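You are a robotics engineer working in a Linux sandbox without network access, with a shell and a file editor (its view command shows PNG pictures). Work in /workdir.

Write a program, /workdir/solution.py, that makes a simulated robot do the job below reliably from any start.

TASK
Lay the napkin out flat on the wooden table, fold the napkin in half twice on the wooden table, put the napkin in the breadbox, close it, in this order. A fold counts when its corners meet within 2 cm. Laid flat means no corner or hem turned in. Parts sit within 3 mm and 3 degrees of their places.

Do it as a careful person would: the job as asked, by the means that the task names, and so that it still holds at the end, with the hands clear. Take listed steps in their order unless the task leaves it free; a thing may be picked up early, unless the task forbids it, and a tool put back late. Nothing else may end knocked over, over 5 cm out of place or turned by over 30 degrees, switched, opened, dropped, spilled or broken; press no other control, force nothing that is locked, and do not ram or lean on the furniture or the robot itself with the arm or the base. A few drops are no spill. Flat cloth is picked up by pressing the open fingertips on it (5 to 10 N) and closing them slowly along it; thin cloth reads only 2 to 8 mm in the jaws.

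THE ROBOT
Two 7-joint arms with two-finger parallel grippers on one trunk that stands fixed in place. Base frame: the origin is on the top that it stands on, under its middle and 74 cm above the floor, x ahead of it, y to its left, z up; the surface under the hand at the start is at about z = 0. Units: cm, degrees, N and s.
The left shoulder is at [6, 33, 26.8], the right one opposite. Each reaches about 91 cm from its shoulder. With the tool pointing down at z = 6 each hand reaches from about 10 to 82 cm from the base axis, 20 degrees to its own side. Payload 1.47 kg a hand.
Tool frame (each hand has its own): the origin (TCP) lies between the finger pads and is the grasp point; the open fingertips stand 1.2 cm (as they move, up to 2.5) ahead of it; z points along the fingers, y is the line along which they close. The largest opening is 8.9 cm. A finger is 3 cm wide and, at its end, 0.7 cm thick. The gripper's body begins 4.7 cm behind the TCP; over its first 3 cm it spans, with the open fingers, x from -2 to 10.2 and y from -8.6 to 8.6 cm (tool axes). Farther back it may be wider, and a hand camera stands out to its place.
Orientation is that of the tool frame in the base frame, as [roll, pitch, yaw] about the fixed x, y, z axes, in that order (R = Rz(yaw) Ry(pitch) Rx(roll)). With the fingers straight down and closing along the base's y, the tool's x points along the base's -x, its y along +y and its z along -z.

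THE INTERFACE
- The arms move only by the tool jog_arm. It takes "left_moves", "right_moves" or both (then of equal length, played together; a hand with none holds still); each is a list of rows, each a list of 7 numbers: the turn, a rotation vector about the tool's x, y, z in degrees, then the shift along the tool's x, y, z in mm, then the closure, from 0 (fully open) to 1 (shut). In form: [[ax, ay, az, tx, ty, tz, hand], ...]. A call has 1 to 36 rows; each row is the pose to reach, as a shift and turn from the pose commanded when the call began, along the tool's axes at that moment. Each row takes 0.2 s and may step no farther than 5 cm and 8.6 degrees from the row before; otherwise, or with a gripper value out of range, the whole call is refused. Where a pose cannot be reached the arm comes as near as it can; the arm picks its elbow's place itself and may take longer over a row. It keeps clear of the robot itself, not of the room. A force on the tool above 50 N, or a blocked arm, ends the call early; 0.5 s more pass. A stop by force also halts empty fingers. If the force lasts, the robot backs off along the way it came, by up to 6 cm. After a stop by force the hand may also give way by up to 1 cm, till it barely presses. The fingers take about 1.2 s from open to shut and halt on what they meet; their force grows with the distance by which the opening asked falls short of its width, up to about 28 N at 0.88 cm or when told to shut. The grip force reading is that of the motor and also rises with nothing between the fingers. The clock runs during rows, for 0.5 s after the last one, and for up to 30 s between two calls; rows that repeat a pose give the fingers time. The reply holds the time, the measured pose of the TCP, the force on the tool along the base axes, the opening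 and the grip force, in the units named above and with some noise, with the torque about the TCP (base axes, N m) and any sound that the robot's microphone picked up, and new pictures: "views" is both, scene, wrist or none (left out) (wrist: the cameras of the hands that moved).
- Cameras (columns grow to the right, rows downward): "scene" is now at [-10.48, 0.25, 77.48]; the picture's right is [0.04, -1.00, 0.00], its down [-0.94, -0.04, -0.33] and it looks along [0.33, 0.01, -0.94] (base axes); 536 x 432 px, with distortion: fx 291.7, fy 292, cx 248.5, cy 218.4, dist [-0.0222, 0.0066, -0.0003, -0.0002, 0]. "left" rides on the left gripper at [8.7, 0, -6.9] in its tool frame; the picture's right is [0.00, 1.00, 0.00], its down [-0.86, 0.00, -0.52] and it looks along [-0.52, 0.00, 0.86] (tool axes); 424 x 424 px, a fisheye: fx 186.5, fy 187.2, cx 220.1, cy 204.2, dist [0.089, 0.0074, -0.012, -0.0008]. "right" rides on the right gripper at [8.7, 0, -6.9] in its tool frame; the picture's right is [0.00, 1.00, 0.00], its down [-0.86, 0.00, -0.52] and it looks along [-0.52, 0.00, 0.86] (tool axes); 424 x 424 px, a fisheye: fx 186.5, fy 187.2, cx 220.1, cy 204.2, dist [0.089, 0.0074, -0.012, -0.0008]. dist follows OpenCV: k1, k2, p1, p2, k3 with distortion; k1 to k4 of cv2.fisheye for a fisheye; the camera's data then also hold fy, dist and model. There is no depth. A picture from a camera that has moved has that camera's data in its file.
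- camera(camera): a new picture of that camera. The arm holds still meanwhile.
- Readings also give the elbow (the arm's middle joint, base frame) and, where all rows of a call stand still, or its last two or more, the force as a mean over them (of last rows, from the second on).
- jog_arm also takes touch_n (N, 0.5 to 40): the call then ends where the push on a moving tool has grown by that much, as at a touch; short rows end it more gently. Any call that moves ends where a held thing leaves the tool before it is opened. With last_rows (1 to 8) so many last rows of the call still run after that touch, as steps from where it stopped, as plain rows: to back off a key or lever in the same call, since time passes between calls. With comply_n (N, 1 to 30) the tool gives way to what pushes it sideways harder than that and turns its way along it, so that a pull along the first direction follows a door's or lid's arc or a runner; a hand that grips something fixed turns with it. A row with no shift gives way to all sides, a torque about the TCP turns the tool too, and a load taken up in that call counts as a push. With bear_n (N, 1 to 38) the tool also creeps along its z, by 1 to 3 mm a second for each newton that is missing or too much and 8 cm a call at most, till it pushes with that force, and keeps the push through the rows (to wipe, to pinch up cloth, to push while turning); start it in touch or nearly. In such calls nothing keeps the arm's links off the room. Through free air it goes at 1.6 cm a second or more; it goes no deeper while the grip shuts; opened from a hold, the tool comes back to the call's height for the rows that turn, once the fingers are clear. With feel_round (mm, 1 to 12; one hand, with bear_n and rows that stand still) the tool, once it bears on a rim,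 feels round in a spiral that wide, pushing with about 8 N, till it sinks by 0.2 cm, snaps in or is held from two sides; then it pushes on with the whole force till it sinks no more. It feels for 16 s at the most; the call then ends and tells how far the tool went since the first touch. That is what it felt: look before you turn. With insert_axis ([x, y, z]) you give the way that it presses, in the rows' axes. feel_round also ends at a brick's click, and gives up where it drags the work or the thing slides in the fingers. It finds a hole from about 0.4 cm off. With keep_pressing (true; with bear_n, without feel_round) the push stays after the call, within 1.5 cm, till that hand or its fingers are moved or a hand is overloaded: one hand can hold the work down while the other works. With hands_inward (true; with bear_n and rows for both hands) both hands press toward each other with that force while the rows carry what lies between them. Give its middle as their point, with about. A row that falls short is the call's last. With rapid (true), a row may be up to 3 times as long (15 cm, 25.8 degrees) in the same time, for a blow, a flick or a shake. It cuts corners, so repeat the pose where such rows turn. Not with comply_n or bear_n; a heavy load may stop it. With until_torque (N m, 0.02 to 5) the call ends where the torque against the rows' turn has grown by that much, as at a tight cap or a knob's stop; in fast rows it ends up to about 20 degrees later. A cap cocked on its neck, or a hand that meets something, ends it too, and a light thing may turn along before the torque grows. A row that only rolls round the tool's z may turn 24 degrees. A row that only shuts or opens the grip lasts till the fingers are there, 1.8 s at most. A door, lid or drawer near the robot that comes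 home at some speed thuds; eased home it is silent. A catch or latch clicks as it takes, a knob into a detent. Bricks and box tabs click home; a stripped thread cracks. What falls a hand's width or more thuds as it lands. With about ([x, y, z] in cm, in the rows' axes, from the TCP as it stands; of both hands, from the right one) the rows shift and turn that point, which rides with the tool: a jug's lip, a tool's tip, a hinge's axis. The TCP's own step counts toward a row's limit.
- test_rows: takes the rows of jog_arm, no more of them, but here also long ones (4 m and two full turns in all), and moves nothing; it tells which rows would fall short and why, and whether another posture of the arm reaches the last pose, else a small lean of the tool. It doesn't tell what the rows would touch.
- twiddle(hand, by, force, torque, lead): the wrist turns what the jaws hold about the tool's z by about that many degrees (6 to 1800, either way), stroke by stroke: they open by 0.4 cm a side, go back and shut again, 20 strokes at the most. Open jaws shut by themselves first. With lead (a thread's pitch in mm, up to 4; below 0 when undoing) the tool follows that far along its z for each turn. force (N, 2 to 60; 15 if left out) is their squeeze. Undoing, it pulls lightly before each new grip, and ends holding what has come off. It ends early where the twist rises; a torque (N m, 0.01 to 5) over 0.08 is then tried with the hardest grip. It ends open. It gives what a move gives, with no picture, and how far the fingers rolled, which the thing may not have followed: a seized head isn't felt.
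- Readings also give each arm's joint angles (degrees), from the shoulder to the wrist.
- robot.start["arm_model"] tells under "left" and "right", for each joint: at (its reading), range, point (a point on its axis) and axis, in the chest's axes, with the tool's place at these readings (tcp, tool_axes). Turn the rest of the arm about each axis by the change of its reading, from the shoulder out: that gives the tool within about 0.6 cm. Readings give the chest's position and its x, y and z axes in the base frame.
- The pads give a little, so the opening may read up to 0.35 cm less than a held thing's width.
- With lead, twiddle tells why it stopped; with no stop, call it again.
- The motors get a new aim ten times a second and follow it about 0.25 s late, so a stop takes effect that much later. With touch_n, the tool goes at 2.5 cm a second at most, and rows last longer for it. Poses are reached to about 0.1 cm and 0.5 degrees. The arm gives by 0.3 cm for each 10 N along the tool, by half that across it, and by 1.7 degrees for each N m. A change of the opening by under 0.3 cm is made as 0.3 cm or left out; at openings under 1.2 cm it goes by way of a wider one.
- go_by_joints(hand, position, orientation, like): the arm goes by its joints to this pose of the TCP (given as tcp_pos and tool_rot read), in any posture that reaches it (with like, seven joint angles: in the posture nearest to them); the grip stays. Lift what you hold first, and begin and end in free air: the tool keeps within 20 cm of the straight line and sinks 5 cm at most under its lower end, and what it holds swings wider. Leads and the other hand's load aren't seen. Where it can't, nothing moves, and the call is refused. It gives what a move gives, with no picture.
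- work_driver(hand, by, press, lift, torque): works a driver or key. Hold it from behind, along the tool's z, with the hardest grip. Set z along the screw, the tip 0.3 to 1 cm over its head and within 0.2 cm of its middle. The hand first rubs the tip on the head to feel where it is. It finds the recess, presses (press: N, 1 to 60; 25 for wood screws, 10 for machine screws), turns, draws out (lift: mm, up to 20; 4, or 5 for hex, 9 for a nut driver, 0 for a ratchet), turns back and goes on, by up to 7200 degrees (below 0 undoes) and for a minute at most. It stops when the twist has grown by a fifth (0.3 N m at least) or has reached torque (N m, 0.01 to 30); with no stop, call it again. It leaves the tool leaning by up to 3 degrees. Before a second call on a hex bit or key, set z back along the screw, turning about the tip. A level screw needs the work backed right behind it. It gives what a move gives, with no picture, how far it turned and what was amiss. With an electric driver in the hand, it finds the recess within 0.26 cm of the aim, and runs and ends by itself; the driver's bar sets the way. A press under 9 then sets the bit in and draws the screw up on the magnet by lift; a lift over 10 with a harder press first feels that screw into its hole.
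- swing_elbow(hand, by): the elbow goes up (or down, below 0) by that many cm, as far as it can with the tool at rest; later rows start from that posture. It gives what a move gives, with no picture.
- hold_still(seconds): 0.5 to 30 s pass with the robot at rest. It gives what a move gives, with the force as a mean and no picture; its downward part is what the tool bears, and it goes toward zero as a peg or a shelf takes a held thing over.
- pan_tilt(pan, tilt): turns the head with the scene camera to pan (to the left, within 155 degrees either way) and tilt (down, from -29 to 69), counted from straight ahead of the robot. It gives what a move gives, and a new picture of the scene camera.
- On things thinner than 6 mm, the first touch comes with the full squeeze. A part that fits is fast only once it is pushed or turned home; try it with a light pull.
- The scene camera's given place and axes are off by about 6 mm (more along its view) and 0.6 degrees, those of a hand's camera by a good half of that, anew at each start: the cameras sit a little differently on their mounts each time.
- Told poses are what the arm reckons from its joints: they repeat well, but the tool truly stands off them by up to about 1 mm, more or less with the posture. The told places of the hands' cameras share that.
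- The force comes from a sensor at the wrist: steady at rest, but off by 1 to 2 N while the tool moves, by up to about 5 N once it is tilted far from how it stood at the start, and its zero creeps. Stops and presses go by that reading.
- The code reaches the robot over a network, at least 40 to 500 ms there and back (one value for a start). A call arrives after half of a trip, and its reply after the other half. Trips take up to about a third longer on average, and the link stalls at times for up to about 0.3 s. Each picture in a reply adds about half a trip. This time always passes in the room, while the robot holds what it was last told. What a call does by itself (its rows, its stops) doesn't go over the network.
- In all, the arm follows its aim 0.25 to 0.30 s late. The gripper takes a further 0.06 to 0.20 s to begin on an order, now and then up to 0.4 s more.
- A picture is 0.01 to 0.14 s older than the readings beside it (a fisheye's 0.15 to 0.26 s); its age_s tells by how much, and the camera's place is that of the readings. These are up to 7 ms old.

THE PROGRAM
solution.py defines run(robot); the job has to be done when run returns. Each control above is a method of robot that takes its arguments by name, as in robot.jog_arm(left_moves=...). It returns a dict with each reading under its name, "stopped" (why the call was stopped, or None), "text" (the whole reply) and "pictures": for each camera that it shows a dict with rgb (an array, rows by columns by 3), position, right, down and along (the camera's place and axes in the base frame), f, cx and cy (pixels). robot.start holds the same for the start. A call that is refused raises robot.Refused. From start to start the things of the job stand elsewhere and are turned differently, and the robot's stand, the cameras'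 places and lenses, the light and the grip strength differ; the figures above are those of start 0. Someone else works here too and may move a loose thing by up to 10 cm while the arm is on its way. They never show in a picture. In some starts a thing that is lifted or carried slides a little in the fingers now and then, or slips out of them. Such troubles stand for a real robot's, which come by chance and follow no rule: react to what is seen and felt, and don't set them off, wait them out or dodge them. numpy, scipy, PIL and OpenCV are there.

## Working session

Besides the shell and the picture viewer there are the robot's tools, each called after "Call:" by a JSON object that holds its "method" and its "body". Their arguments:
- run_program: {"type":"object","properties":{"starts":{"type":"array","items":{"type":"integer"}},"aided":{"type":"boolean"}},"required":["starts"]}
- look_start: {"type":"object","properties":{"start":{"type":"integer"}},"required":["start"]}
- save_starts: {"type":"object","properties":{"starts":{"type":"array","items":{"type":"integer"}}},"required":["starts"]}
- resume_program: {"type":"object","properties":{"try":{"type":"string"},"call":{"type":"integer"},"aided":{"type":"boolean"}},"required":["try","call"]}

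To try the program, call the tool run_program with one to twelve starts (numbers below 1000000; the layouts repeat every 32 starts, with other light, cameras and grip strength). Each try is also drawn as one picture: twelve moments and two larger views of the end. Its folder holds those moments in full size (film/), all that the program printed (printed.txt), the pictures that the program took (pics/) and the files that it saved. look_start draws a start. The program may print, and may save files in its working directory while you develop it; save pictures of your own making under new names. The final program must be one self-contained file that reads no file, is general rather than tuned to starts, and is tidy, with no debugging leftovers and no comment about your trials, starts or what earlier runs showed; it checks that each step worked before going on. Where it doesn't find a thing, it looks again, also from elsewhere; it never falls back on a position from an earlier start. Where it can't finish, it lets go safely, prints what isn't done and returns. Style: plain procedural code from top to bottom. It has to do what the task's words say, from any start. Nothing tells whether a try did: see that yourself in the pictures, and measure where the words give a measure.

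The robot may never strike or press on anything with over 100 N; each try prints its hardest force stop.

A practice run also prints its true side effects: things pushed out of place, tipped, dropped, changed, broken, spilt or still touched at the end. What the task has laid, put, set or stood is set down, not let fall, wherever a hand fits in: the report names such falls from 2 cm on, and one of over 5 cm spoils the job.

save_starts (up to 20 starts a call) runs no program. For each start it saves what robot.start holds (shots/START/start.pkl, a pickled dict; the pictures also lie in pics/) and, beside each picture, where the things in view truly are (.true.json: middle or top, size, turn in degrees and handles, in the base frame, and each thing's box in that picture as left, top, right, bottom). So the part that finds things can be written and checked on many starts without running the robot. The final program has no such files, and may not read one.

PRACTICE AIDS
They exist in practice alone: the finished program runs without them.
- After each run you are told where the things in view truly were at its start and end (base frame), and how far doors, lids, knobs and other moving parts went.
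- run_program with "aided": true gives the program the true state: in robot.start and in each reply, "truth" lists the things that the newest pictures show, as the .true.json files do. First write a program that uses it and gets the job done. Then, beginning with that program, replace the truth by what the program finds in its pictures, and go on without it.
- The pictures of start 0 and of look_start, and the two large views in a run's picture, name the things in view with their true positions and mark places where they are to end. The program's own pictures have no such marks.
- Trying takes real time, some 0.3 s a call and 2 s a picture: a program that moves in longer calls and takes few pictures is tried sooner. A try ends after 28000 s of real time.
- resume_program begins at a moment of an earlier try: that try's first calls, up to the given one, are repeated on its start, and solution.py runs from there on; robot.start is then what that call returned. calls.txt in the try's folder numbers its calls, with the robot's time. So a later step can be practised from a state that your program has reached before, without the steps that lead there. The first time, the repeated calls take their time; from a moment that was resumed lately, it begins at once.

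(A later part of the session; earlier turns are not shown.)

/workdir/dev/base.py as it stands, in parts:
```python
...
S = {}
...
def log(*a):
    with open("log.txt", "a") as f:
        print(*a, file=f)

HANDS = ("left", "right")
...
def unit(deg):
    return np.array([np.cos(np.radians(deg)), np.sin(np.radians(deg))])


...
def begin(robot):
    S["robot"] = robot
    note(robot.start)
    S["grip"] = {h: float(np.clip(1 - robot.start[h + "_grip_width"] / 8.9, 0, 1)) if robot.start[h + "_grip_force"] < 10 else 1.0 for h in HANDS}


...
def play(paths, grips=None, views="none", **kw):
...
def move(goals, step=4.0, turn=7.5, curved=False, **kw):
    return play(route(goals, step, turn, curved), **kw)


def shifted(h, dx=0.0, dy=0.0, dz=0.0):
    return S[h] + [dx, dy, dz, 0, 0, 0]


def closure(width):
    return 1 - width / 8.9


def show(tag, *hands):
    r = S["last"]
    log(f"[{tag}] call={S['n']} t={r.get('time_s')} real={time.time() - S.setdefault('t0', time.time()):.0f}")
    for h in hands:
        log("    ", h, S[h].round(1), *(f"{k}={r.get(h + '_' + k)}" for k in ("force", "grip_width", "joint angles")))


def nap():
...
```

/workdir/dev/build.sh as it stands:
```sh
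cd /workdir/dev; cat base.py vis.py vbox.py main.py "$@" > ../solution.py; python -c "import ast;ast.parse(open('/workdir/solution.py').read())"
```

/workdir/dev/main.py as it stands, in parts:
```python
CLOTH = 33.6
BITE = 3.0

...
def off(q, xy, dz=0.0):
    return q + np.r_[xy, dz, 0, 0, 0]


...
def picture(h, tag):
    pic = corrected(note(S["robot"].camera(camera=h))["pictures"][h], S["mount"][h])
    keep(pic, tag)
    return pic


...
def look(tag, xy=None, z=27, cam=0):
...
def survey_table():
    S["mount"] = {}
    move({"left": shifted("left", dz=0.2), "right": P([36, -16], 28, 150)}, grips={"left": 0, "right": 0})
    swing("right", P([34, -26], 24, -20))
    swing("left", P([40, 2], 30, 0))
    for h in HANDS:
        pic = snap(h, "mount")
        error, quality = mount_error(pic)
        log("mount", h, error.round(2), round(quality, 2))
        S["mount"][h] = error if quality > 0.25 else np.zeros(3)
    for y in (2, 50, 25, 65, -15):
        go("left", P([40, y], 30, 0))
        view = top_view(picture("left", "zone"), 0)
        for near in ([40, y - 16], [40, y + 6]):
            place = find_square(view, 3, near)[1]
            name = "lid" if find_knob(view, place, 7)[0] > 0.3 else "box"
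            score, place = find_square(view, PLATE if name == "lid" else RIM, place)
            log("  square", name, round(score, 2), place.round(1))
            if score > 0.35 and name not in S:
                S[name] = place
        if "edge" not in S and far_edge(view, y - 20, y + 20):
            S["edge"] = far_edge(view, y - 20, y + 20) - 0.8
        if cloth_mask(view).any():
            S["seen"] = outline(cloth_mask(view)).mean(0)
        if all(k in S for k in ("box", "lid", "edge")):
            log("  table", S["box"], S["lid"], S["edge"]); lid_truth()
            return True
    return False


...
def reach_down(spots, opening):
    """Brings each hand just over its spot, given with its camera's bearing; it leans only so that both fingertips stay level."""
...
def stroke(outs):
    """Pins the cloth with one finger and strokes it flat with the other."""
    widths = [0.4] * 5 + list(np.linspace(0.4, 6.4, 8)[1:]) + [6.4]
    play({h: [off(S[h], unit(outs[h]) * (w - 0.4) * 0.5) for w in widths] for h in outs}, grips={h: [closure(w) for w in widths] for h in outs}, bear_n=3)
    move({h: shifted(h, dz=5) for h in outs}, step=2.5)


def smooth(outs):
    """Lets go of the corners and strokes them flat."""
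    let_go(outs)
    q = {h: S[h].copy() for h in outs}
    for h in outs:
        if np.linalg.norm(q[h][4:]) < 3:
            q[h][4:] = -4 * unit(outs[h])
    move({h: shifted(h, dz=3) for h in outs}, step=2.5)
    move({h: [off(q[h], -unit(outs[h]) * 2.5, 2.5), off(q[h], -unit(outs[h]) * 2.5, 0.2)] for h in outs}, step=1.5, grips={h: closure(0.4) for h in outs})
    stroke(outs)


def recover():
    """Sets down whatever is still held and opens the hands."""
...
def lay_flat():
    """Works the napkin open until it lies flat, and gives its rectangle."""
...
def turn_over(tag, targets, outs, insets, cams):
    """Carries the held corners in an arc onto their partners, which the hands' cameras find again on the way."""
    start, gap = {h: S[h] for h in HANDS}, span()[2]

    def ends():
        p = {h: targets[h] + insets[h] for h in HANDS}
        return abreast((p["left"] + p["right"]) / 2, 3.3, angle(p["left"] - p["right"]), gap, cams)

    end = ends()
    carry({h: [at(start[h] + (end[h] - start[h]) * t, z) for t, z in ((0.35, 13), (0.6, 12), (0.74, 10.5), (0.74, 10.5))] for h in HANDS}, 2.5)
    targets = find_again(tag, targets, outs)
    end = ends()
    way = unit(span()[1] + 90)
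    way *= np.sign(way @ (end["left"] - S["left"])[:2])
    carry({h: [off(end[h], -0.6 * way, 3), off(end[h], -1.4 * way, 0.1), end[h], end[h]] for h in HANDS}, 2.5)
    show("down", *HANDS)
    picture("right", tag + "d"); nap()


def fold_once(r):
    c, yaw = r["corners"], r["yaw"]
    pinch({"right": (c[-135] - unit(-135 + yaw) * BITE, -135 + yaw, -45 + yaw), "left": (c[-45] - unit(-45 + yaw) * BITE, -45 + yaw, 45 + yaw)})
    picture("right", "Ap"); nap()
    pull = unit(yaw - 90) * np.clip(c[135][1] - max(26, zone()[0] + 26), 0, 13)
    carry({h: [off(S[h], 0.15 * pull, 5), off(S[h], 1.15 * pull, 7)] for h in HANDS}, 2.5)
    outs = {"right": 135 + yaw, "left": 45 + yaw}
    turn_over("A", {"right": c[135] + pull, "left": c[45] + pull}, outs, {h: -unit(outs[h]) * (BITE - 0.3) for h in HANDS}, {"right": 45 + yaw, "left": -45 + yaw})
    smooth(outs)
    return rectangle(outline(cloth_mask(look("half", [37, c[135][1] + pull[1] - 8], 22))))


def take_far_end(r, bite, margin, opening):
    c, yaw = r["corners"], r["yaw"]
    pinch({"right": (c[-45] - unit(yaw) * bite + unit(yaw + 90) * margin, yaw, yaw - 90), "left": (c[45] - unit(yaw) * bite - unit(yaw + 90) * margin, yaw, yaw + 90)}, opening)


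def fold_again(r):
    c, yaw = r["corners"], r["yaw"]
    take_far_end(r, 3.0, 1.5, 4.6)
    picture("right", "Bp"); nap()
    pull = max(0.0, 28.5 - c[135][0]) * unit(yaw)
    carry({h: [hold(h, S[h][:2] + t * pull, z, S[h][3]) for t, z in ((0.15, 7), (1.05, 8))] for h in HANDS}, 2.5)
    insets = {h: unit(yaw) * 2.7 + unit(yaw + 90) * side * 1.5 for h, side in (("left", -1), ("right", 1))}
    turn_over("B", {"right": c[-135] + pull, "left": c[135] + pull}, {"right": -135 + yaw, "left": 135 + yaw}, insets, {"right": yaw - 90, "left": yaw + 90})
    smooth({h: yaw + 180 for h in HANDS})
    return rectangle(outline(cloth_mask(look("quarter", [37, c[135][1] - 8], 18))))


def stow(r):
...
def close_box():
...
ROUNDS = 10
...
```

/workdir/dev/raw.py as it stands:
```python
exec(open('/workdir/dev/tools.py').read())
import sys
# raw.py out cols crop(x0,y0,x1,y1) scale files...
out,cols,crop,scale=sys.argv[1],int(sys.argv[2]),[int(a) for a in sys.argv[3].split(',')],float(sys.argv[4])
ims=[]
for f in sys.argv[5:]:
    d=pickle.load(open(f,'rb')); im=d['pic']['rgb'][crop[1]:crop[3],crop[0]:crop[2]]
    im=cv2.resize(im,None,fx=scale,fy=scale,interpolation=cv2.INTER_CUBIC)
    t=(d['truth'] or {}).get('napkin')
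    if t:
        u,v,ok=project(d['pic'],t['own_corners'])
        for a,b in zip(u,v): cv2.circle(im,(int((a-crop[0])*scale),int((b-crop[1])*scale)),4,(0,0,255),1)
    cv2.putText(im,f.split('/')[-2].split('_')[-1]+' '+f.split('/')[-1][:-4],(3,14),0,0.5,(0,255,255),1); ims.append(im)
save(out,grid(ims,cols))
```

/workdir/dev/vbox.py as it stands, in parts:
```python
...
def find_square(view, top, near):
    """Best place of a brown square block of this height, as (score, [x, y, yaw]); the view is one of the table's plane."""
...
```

```bash
cd /workdir/dev; python - <<'E'
s=open('main.py').read()
s=s.replace("place = find_square(view, 3, near)[1]","place = find_square(view, 3, find_square(view, 3, near)[1])[1]")
open('main.py','w').write(s)
E
cat > r1.py <<'E'


def restore(robot, mount, box, lid, edge):
    begin(robot)
    S.update(mount={h: np.array(m) for h, m in zip(HANDS, mount)}, box=np.array(box), lid=np.array(lid), edge=edge, rounds=ROUNDS, used=[])


M0 = ([-0.21, .39, -.01], [-.01, .36, -.05])
M8 = ([-.18, .58, -.62], [.05, .29, -.76])
M9 = ([-.03, .55, -.38], [.08, .32, -.65])
E
cat r1.py > x.py; cat >> x.py <<'E'
def run(robot):
    restore(robot, M0, [38.1, -13.9, 0], [38.9, 58, 0], 54.4)
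    try:
        stow(fold_again(fold_once(lay_flat())))
        close_box()
    except Trouble as e:
        log("   TROUBLE:", e)
        recover()
        look("last")
E
sh build.sh x.py; sed -n 50,58p ../runs/014_start0/calls.txt | cut -c1-150
```

```text
50 132.6 s jog_arm
51 136.1 s jog_arm
52 138.0 s jog_arm
53 141.9 s jog_arm
54 144.3 s jog_arm
55 144.6 s camera
56 147.5 s jog_arm
57 151.1 s jog_arm
58 154.0 s jog_arm
```

Call:
{"method": "resume_program", "body": {"try": "014_start0", "call": 54, "aided": true}}

```text
start 0: the program ran to its end; ended at 169 s after 14 calls; force stops 0; side effects: none; picture: runs/015_start0/film.png
truly, at the start (base frame, cm): napkin middle [7.6, 58.5, 1.8], its own corners [[5.6, 62.8, 0.1], [13.8, 66.0, 1.2], [14.9, 55.0, 0.4], [-1.5, 51.3, 0.1]], 27% lying open; wooden table top [15.3, 16.0, 0.0], turned -90.0 degrees; breadbox inside top [38.3, -14.0, 0.6], turned 90.0 degrees; breadbox lid middle [39.3, 58.0, 2.1], turned 90.0 degrees; breadbox middle [38.3, -14.0, 2.5], turned 90.0 degrees
truly, at the end (base frame, cm): napkin middle [35.2, 22.6, 0.1], its own corners [[18.5, 6.7, 0.5], [50.6, 6.8, 1.0], [52.0, 39.6, 0.1], [18.2, 39.0, 0.4]], 99% lying open; wooden table top [15.3, 16.0, 0.0], turned -90.0 degrees; breadbox inside top [38.3, -14.0, 0.6], turned 90.0 degrees; breadbox lid middle [39.3, 58.0, 2.1], turned 90.0 degrees; breadbox middle [38.3, -14.0, 2.5], turned 90.0 degrees
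```

```bash
cd /workdir; cut -c1-260 runs/015_start0/log.txt; cat runs/015_start0/printed.txt
```

```text
[u01] call=3 t=146.7 real=-0
     napkin [[17.8, 5.5, 0.1], [51.3, 6.8, 1.0], [52.0, 39.7, 0.1], [18.2, 39.0, 0.3]] 0.99 1.0 apart [32.9 33.5 33.5 33.8 46.2 48.4]
   rect {45: [51.9, 39.7], 135: [18.0, 39.6], -135: [17.6, 5.4], -45: [51.7, 5.6]} yaw 0 sides [33.9 34.2 34.1 34.1] short [0.8 0.4 0.3 0.9] area 1155 dent 0.6
[pinch] call=8 t=158.9 real=26
     right [ 19.5   7.4   2.6 -45.3  -0.1  -0.1] force=[-0.2, -1.8, 7.1] grip_width=0.0 joint angles=[34.1, 17.6, 35.6, 137.6, -20.9, 29.5, 132.0]
     left [49.9  7.3  2.6 44.9 -0.5  0.2] force=[0.4, -1.2, 5.2] grip_width=0.2 joint angles=[20.1, 25.7, 10.3, 120.1, -8.0, 34.3, 80.9]
   TROUBLE: a pinch came up empty
[last] call=14 t=168.7 real=52
     napkin [[18.5, 6.7, 0.5], [50.6, 6.8, 1.0], [52.0, 39.6, 0.1], [18.2, 39.0, 0.4]] 0.99 1.0 apart [32.1 32.3 32.8 33.8 45.7 47. ]
```

```bash
cd /workdir; grep -h -A2 "^\[pinch\]" runs/014_start*/log.txt | grep -o "\(left\|right\) \[.*grip_width=[0-9.]*" | sed 's/force=.*grip/grip/' | head -50; cd dev; cat r1.py > x.py; cat >> x.py <<'E'
def staged(bites, opening, force, tag, keepinner=0.45):
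    reach_down({h: (xy + unit(out) * opening / 2, cam) for h, (xy, out, cam) in bites.items()}, opening)
    w0 = opening
    for widths in ([opening] * 4, list(np.linspace(opening, opening * 0.6, 4)[1:]), list(np.linspace(opening * 0.6, 1.3, 4)[1:]), [0.8, 0.4, 0, 0]):
        play({h: [off(S[h], -unit(bites[h][1]) * (w0 - w) * keepinner) + [0, 0, 0, 0.3 * (i % 2), 0, 0] for i, w in enumerate(widths)] for h in bites},
             grips={h: [closure(w) for w in widths] for h in bites}, bear_n=force)
        w0 = widths[-1]
        for h in bites:
            picture(h, tag + h[0])
        show("stage", *bites); nap()
    move({h: shifted(h, dz=6) for h in bites}, 2)
    for h in bites:
        picture(h, tag + h[0])
    show("lifted", *bites); nap()


def run(robot):
    restore(robot, M0, [38.1, -13.9, 0], [38.9, 58, 0], 54.4)
    c = {45: np.array([52.0, 39.7]), -135: np.array([17.6, 5.4]), -45: np.array([51.7, 5.6])}
    B, O = 5.8, 5.0
    staged({"right": (c[-135] - unit(-135) * B, -135, -45), "left": (c[-45] - unit(-45) * B, -45, 45)}, O, 7, "P")
E
sh build.sh x.py
```

```text
left [ 13.6  63.7   2.7 126.5  -0.2  -0.2] grip_width=0.17
left [  35.8    5.2    2.6 -130.9   -0.1   -0.2] grip_width=0.2
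left [28.7 10.9  2.6 -9.9 -0.2  0. ] grip_width=0.2
left [ 46.7  35.4   2.6 135.4  -0.5  -0.2] grip_width=0.17
right [35.8  9.6  2.7  6.4 -0.4 -0.2] grip_width=0.25
right [21.4 32.8  9.7 50.3 -5.  -8.4] grip_width=0.0
left [ 49.8  37.6   8.5 -44.6   0.1   0. ] grip_width=0.0
left [26.9 56.8  2.6 63.7 -0.5 -0.5] grip_width=0.2
left [ 50.8  42.5   2.7 130.   -0.2  -0.3] grip_width=0.24
right [36.5 16.6  2.6  8.5 -0.1 -0.6] grip_width=0.2
left [55.3 19.   2.6 57.6 -0.4  0.4] grip_width=0.2
right [ 25.8  13.8   2.6 -36.8   0.1  -0.2] grip_width=0.24
left [ 53.3  42.4   2.6 142.   -0.4  -0.1] grip_width=0.16
right [52.  12.6  2.6 37.  -0.3 -0.2] grip_width=0.2
right [ 24.1  34.8   7.8  44.2 -11.1 -18.1] grip_width=0.0
left [ 52.5  41.1   5.4 -46.3   0.    0. ] grip_width=0.0
left [ 25.8  53.8   2.6 101.2  -0.4  -0.2] grip_width=0.2
left [ 31.5  -1.4   2.6 -52.3  -0.4  -0.2] grip_width=0.17
left [ 51.9  31.2   2.6 151.3  -0.6  -0.1] grip_width=0.36
right [43.3  7.1  2.6 34.1 -0.2 -0.3] grip_width=0.23
left [ 51.1  32.5   2.6 123.7  -0.3   0.1] grip_width=0.17
right [44.8  3.1  2.6 31.7 -0.3 -0.2] grip_width=0.2
left [ 54.2  30.6   2.6 -40.3  -0.4   0. ] grip_width=0.23
right [23.8 30.1  2.8 48.1 -4.8 -5.5] grip_width=0.23
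left [ 52.8  32.1   2.6 -34.4  -0.1  -0. ] grip_width=0.2
right [22.9 30.7  2.8 50.5 -4.7 -6.1] grip_width=0.2
left [53.7  4.8  2.5 51.6 -0.4  0. ] grip_width=0.2
right [ 23.3   3.    2.6 -45.7  -0.4  -0.1] grip_width=0.2
```

Call:
{"method": "resume_program", "body": {"try": "014_start0", "call": 54, "aided": true}}

```text
start 0: the program ran to its end; ended at 165 s after 19 calls; force stops 0; side effects: napkin is still touched; picture: runs/016_start0/film.png
truly, at the start (base frame, cm): napkin middle [7.6, 58.5, 1.8], its own corners [[5.6, 62.8, 0.1], [13.8, 66.0, 1.2], [14.9, 55.0, 0.4], [-1.5, 51.3, 0.1]], 27% lying open; wooden table top [15.3, 16.0, 0.0], turned -90.0 degrees; breadbox inside top [38.3, -14.0, 0.6], turned 90.0 degrees; breadbox lid middle [39.3, 58.0, 2.1], turned 90.0 degrees; breadbox middle [38.3, -14.0, 2.5], turned 90.0 degrees
truly, at the end (base frame, cm): napkin middle [35.0, 21.5, 1.6], its own corners [[21.3, 9.1, 5.5], [48.2, 9.9, 6.6], [51.6, 38.2, 0.1], [18.1, 37.4, 0.4]], 89% lying open; wooden table top [15.3, 16.0, 0.0], turned -90.0 degrees; breadbox inside top [38.3, -14.0, 0.6], turned 90.0 degrees; breadbox lid middle [39.3, 58.0, 2.1], turned 90.0 degrees; breadbox middle [38.3, -14.0, 2.5], turned 90.0 degrees
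```

```bash
cd /workdir; sed 's/joint angles.*//' runs/016_start0/log.txt | cut -c1-200; python dev/raw.py pics/a.png 5 130,160,310,320 2 runs/016_start0/k*Pr.pkl runs/016_start0/k*Pl.pkl
```

```text
[stage] call=7 t=154.4 real=-0
     right [ 20.    7.9   2.4 -44.8   0.1   0.1] force=[-1.0, -2.1, 9.1] grip_width=5.07 
     left [49.5  7.9  2.4 45.3  0.1 -0.1] force=[-1.8, 0.8, 6.9] grip_width=5.04 
     napkin [[17.8, 5.7, 0.0], [51.4, 6.8, 1.0], [52.0, 39.7, 0.1], [18.2, 39.0, 0.3]] 0.99 1.0 apart [32.9 33.3 33.6 33.8 46.3 48.2]
[stage] call=10 t=156.6 real=10
     right [ 20.6   8.5   2.6 -44.7  -0.1  -0.2] force=[-1.1, -2.2, 9.8] grip_width=2.97 
     left [48.9  8.5  2.6 45.3 -0.1 -0.1] force=[-0.3, 0.6, 8.3] grip_width=2.8 
     napkin [[19.1, 7.1, 0.0], [49.8, 8.3, 0.8], [52.0, 39.7, 0.1], [18.2, 39.0, 0.4]] 0.98 2.0 apart [30.7 31.5 31.9 33.8 44.1 46.3]
[stage] call=13 t=158.8 real=22
     right [ 21.1   9.    2.7 -44.5  -0.1  -0.2] force=[-1.1, -1.7, 7.0] grip_width=1.29 
     left [48.4  8.9  2.6 45.5 -0.4 -0.1] force=[-0.1, -0.4, 5.7] grip_width=1.2 
     napkin [[20.3, 8.2, 0.0], [48.9, 9.2, 1.0], [52.0, 39.7, 0.1], [18.2, 39.0, 0.4]] 0.96 2.2 apart [28.6 30.7 30.9 33.8 42.8 44.7]
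[stage] call=16 t=161.3 real=34
     right [ 21.6   9.5   2.6 -44.6   0.2  -0.4] force=[-0.8, -1.8, 8.8] grip_width=0.2 
     left [48.   9.4  2.6 45.4 -0.4  0.3] force=[0.1, -1.0, 5.7] grip_width=0.2 
     napkin [[21.1, 9.0, 0.0], [48.4, 9.7, 1.0], [52.1, 39.5, 0.1], [18.3, 39.0, 0.4]] 0.95 2.1 apart [27.3 30.  30.1 33.8 42.  43.5]
[lifted] call=19 t=163.6 real=48
     right [ 21.5   9.4   8.2 -44.6   0.1   0. ] force=[0.1, -0.2, -0.3] grip_width=0.2 
     left [47.8  9.5  8.1 45.5 -0.1  0.1] force=[-0.5, 0.3, -0.7] grip_width=0.2 
     napkin [[21.3, 9.1, 5.5], [48.2, 9.9, 6.6], [51.6, 38.2, 0.1], [18.1, 37.4, 0.4]] 0.89 7.6 apart [26.9 28.9 29.2 33.5 41.2 42.4]
```

View /workdir/pics/a.png

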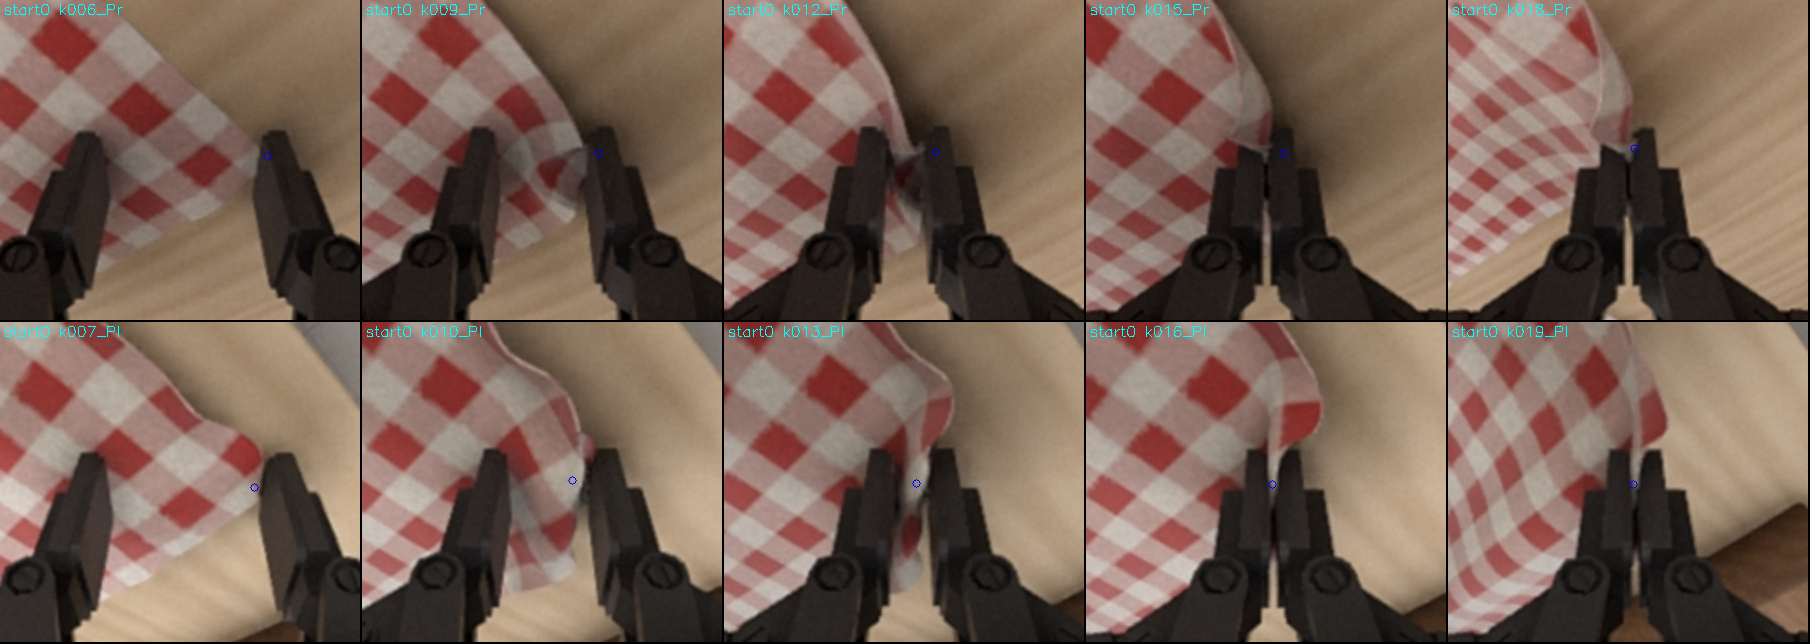

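```bash
cd /workdir/dev; python - <<'E'
s=open('main.py').read()
s=s.replace("BITE = 3.0","BITE = 4.4")
s=s.replace('''-45 + yaw, 45 + yaw)})
    picture("right", "Ap"); nap()''','''-45 + yaw, 45 + yaw)}, BITE + 1.2)
    picture("right", "Ap"); picture("left", "Ap"); nap()''')
s=s.replace('''take_far_end(r, 3.0, 1.5, 4.6)
    picture("right", "Bp"); nap()''','''take_far_end(r, 4.0, 1.7, 6.0)
    picture("right", "Bp"); picture("left", "Bp"); nap()''')
s=s.replace("unit(yaw) * 2.7 + unit(yaw + 90) * side * 1.5","unit(yaw) * 3.6 + unit(yaw + 90) * side * 1.7")
s=s.replace('''    move({h: shifted(h, dz=3) for h in outs}, step=2.5)
''','''    move({h: shifted(h, dz=3) for h in outs}, step=2.5)
    if S.get("peek"):
        picture("right", "r"); picture("left", "r"); nap()
''')
s=s.replace('''    move({h: shifted(h, dz=5) for h in outs}, step=2.5)
''','''    move({h: shifted(h, dz=5) for h in outs}, step=2.5)
    if S.get("peek"):
        picture("right", "s"); picture("left", "s"); nap()
''')
s=s.replace('''picture("right", tag + "d"); nap()''','''picture("right", tag + "d"); picture("left", tag + "d"); nap()''')
open('main.py','w').write(s)
E
cat r1.py > x.py; cat >> x.py <<'E'
def run(robot):
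    restore(robot, M0, [38.1, -13.9, 0], [38.9, 58, 0], 54.4)
    S["peek"] = True
    try:
        stow(fold_again(fold_once(lay_flat())))
        close_box()
    except Trouble as e:
        log("   TROUBLE:", e)
        recover()
        look("last")
E
sh build.sh x.py
```

```text
(no output)
```

Call:
{"method": "resume_program", "body": {"try": "014_start0", "call": 54, "aided": true}}

```text
start 0: the program ran to its end; ended at 301 s after 96 calls; force stops 0; side effects: none; picture: runs/017_start0/film.png
truly, at the start (base frame, cm): napkin middle [7.6, 58.5, 1.8], its own corners [[5.6, 62.8, 0.1], [13.8, 66.0, 1.2], [14.9, 55.0, 0.4], [-1.5, 51.3, 0.1]], 27% lying open; wooden table top [15.3, 16.0, 0.0], turned -90.0 degrees; breadbox inside top [38.3, -14.0, 0.6], turned 90.0 degrees; breadbox lid middle [39.3, 58.0, 2.1], turned 90.0 degrees; breadbox middle [38.3, -14.0, 2.5], turned 90.0 degrees
truly, at the end (base frame, cm): wooden table top [15.3, 16.0, 0.0], turned -90.0 degrees; breadbox lid middle [38.3, -14.2, 6.5], turned 90.0 degrees; breadbox middle [38.3, -14.1, 2.5], turned 90.0 degrees
```

```bash
cd /workdir; sed 's/joint angles.*//' runs/017_start0/log.txt | cut -c1-200; python dev/raw.py pics/a.png 8 90,100,350,330 1 $(ls runs/017_start0/k*.pkl)
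```

```text
[u01] call=3 t=146.7 real=-0
     napkin [[17.8, 5.5, 0.1], [51.3, 6.8, 1.0], [52.0, 39.7, 0.1], [18.2, 39.0, 0.3]] 0.99 1.0 apart [32.9 33.5 33.5 33.8 46.2 48.4]
   rect {45: [51.9, 39.7], 135: [18.0, 39.6], -135: [17.6, 5.4], -45: [51.7, 5.6]} yaw 0 sides [33.9 34.2 34.1 34.1] short [0.7 0.4 0.3 0.9] area 1154 dent 0.5
[pinch] call=8 t=159.0 real=21
     right [ 20.6   8.5   2.6 -44.9  -0.4  -0.4] force=[0.2, -0.8, 7.5] grip_width=0.17 
     left [49.   8.3  2.6 45.4 -0.4  0.1] force=[0.7, -0.7, 5.1] grip_width=0.28 
     napkin [[20.6, 8.5, 0.2], [49.3, 8.6, 1.0], [52.0, 39.7, 0.1], [18.2, 39.0, 0.4]] 0.97 1.3 apart [28.7 30.6 31.2 33.8 43.5 44.3]
   target left [51.9 26.7] [51.2 23.7]
   target right [18.  26.6] None
     napkin [[20.9, 15.8, 8.1], [49.3, 15.7, 8.9], [50.9, 23.5, 0.1], [17.3, 22.2, 0.4]] 0.49 9.2 apart [10.6 11.9 28.4 32.  33.6 33.7]
[down] call=15 t=169.0 real=71
     left [ 48.3  20.7   3.3 -44.9  -0.1  -0. ] force=[-0.3, 0.0, -0.6] grip_width=0.25 
     right [20.  20.7  3.3 45.4 -0.1  0.4] force=[0.1, -0.2, 0.2] grip_width=0.17 
     napkin [[20.1, 20.7, 0.9], [48.5, 20.4, 1.7], [50.9, 23.5, 0.3], [17.4, 23.2, 0.3]] 0.48 2.1 apart [ 3.7  4.2 28.4 30.9 31.3 33.5]
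     napkin [[19.3, 23.4, 1.2], [48.8, 20.9, 1.6], [50.9, 23.5, 0.3], [17.4, 23.1, 0.3]] 0.48 1.6 apart [ 2.1  3.6 29.6 31.5 31.6 33.5]
     napkin [[17.9, 23.8, 1.3], [50.7, 22.7, 0.2], [51.0, 23.4, 0.1], [17.5, 23.1, 0.1]] 0.48 1.5 apart [ 0.8  1.4 32.8 33.1 33.2 33.5]
[half] call=31 t=187.7 real=139
     napkin [[17.9, 23.8, 1.3], [50.7, 22.7, 0.2], [51.0, 23.4, 0.1], [17.5, 23.1, 0.1]] 0.48 1.5 apart [ 0.8  1.4 32.8 33.1 33.2 33.5]
   rect {45: [51.1, 23.3], 135: [17.1, 23.9], -135: [16.7, 7.1], -45: [50.9, 6.4]} yaw -1 sides [34.  16.8 34.2 16.9] short [ 0.6 -0.3 -0.1  0.3] area 581 dent 0.6
[pinch] call=36 t=200.9 real=168
     right [ 47.5   8.3   2.6 -91.   -0.2  -0.5] force=[1.4, -0.4, 6.0] grip_width=0.36 
     left [47.8 21.7  2.7 89.3 -0.3  0.3] force=[0.8, 0.0, 5.8] grip_width=0.56 
     napkin [[18.2, 23.7, 1.2], [47.7, 22.8, 1.5], [48.0, 23.4, 0.3], [17.5, 23.0, 0.1]] 0.45 2.9 apart [ 1.4  1.5 29.5 29.8 30.2 30.5]
   SHORT right 0.6950400660301921 [ 59.5   8.1   8.  -91.    0.    0. ] [ 59.2   8.    7.4 -91.    0.1   0.4] ["left joints allow a turn about the tool's z of: [310.0, -70.0]", "right joints allow a t
   target left [28.5 23.7] [30.  23.1]
   target right [28.1  6.9] [29.9  7.2]
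     napkin [[30.7, 23.2, 1.1], [39.2, 22.8, 9.4], [39.2, 23.5, 8.1], [29.9, 22.1, 0.1]] 0.25 10.8 apart [ 1.5  1.7 11.  11.9 12.3 13.2]
[down] call=43 t=210.1 real=235
     left [33.7 21.9  3.3 89.3  0.   0.2] force=[0.1, -0.6, 0.7] grip_width=0.25 
     right [ 33.6   8.3   3.4 -90.6  -0.   -0.2] force=[0.6, 0.8, 1.3] grip_width=0.31 
     napkin [[29.3, 23.2, 1.2], [33.7, 22.7, 2.2], [33.7, 23.4, 0.9], [28.7, 22.0, 0.1]] 0.23 3.6 apart [1.5 1.7 4.4 4.5 5.3 5.5]
     napkin [[29.3, 23.1, 1.1], [35.4, 22.3, 0.8], [34.7, 23.4, 0.5], [28.6, 22.0, 0.1]] 0.23 3.0 apart [1.3 1.6 5.4 6.2 6.3 6.8]
     napkin [[28.4, 23.2, 0.7], [30.3, 20.5, 2.3], [32.6, 23.0, 1.9], [28.0, 22.2, 0.1]] 0.24 2.6 apart [1.2 3.4 3.6 3.7 4.4 5. ]
[quarter] call=58 t=228.9 real=318
     napkin [[28.4, 23.2, 0.7], [30.3, 20.5, 2.3], [32.6, 23.0, 1.9], [28.0, 22.2, 0.1]] 0.24 2.6 apart [1.2 3.4 3.6 3.7 4.4 5. ]
   rect {45: [44.0, 22.8], 135: [26.7, 23.6], -135: [26.1, 6.6], -45: [43.1, 5.4]} yaw -3 sides [17.4 17.  17.  17.4] short [0.3 1.3 1.  0.2] area 290 dent 1.3
[pinch] call=63 t=241.8 real=353
     right [ 40.5   8.    2.7 -92.7  -0.4  -0.6] force=[2.1, 0.8, 6.3] grip_width=0.39 
     left [41.2 20.7  2.8 86.8 -0.3  0.1] force=[1.5, -0.8, 6.5] grip_width=1.04 
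     napkin [[28.9, 23.4, 0.7], [29.5, 21.5, 3.0], [32.9, 23.1, 1.9], [28.5, 22.4, 0.1]] 0.21 3.0 apart [1.2 3.  3.2 3.9 4.2 4.8]
     napkin [[29.3, -13.0, 2.3], [28.8, -10.7, 4.8], [27.8, -5.4, 7.7], [29.5, -8.1, 5.1]] 0.09 22.6 apart [2.7 3.4 4.1 5.6 6.1 9.4]
[down] call=67 t=252.5 real=427
     left [44.  -7.4  4.3 90.  -0.3 -0.3] force=[-0.6, -0.1, -0.5] grip_width=1.04 
     right [ 44.  -20.4   4.3 -90.   -0.   -0. ] force=[-0.5, -0.6, 2.1] grip_width=0.39 
     napkin [[29.9, -13.9, 0.7], [29.8, -13.7, 0.7], [29.9, -6.9, 0.9], [33.0, -7.3, 0.7]] 0.21 5.1 apart [0.2 3.1 6.8 7.  7.2 7.3]
     napkin [[29.9, -13.9, 0.7], [29.8, -13.8, 0.7], [29.9, -6.8, 0.8], [33.0, -7.2, 0.7]] 0.23 5.0 apart [0.1 3.1 7.  7.1 7.3 7.4]
   rect {45: [45.6, -5.6], 135: [28.7, -5.8], -135: [27.4, -23.0], -45: [46.2, -23.1]} yaw 0 sides [16.9 17.2 18.8 17.5] short [0.4 1.8 1.6 0.7] area 293 dent 2.0
   measure box 0.6 [ 38.3 -13.9   0. ] [ 38.31 -14.05  -0.13   5.    -0.39   0.29]
     true breadbox [38.3, -14.0, 2.5] 90.0 0 [0.0, 5.0]
     true breadbox lid [39.3, 58.0, 2.1] 90.0 0 [0.0, 4.2]
   measure lid 0.56 [39.5 57.8  0. ] [39.26 58.11 -0.04  1.32 -0.36 -0.2 ]
     true breadbox [38.3, -14.0, 2.5] 90.0 0 [0.0, 5.0]
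     true breadbox lid [39.3, 58.0, 2.1] 90.0 0 [0.0, 4.2]
[knob] call=81 t=277.1 real=470
     left [39.2 58.   4.1  0.  -0.4  0. ] force=[-1.3, 0.1, 0.9] grip_width=3.16 
   held [ 38.37 -13.97  -0.59   6.9   -0.93  -0.22] [ 38.27 -14.09   9.77  -0.5   -0.    -0.1 ]
     true breadbox [38.3, -14.0, 2.5] 90.0 0 [0.0, 5.0]
     true breadbox lid [38.3, -14.1, 7.7] 90.0 0 [5.5, 9.9]
   held [ 38.37 -13.97  -0.08   6.93  -0.92  -0.25] [ 38.27 -14.04   9.78  -0.     0.1   -0.1 ]
     true breadbox [38.3, -14.0, 2.5] 90.0 0 [0.0, 5.0]
     true breadbox lid [38.3, -14.0, 7.7] 90.0 0 [5.5, 9.9]
   held [ 38.25 -14.08  -0.08   6.92  -0.94  -0.23] [ 38.15 -14.15   9.74  -0.     0.1   -0.1 ]
     true breadbox [38.3, -14.0, 2.5] 90.0 0 [0.0, 5.0]
     true breadbox lid [38.2, -14.1, 7.7] 90.0 0 [5.5, 9.9]
[touch] call=89 t=291.1 real=500
     left [ 38.3 -14.2   8.5  -0.    0.1  -0. ] force=[-0.2, 0.0, -2.5] grip_width=3.16 
     true breadbox [38.3, -14.0, 2.5] 90.0 0 [0.0, 5.0]
     true breadbox lid [38.3, -14.1, 6.5] 90.0 0 [4.4, 8.6]
[wiggled] call=91 t=295.7 real=519
     left [ 38.2 -14.2   8.5  -0.    0.1  -0.2] force=[-1.4, 0.5, -0.8] grip_width=3.16 
     true breadbox [38.3, -14.1, 2.5] 90.0 0 [0.0, 5.0]
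     true breadbox lid [38.3, -14.2, 6.5] 90.0 0 [4.4, 8.6]
   measure lid 0.55 [ 38.1 -14.2  -1. ] [ 38.21 -14.16  -0.09   5.66  -0.42  -0.42]
     true breadbox [38.3, -14.1, 2.5] 90.0 0 [0.0, 5.0]
     true breadbox lid [38.3, -14.2, 6.5] 90.0 0 [4.4, 8.6]
   seat [-0.1  -0.11  0.04  0.66 -0.04 -0.71]
```

View /workdir/pics/a.png

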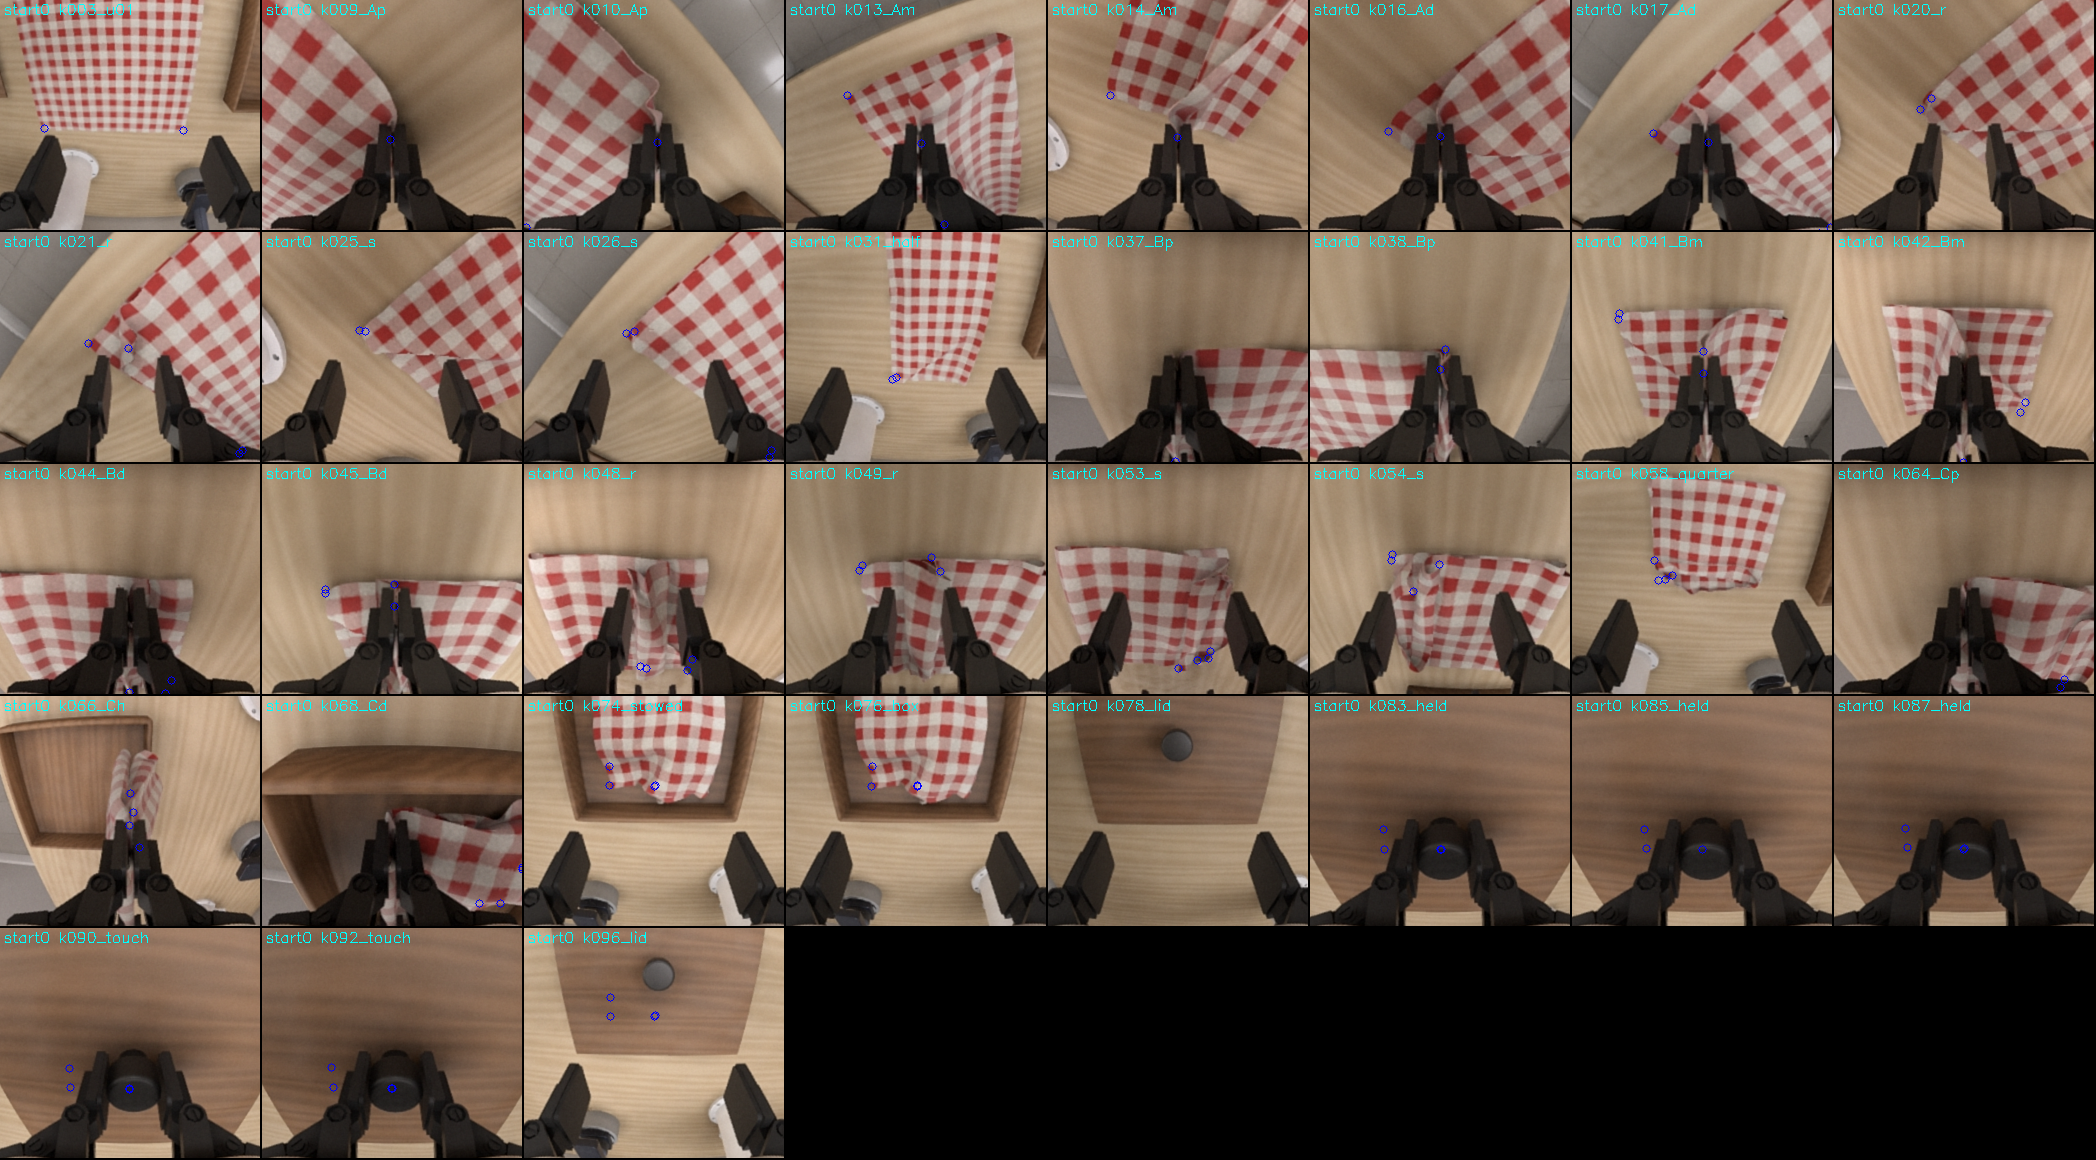

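```bash
cd /workdir; R=runs/017_start0; python dev/raw.py pics/a.png 4 100,60,340,290 2 $R/k020_r.pkl $R/k031_half.pkl $R/k049_r.pkl $R/k054_s.pkl $R/k058_quarter.pkl $R/k066_Ch.pkl $R/k068_Cd.pkl $R/k074_stowed.pkl
```

```text
(no output)
```

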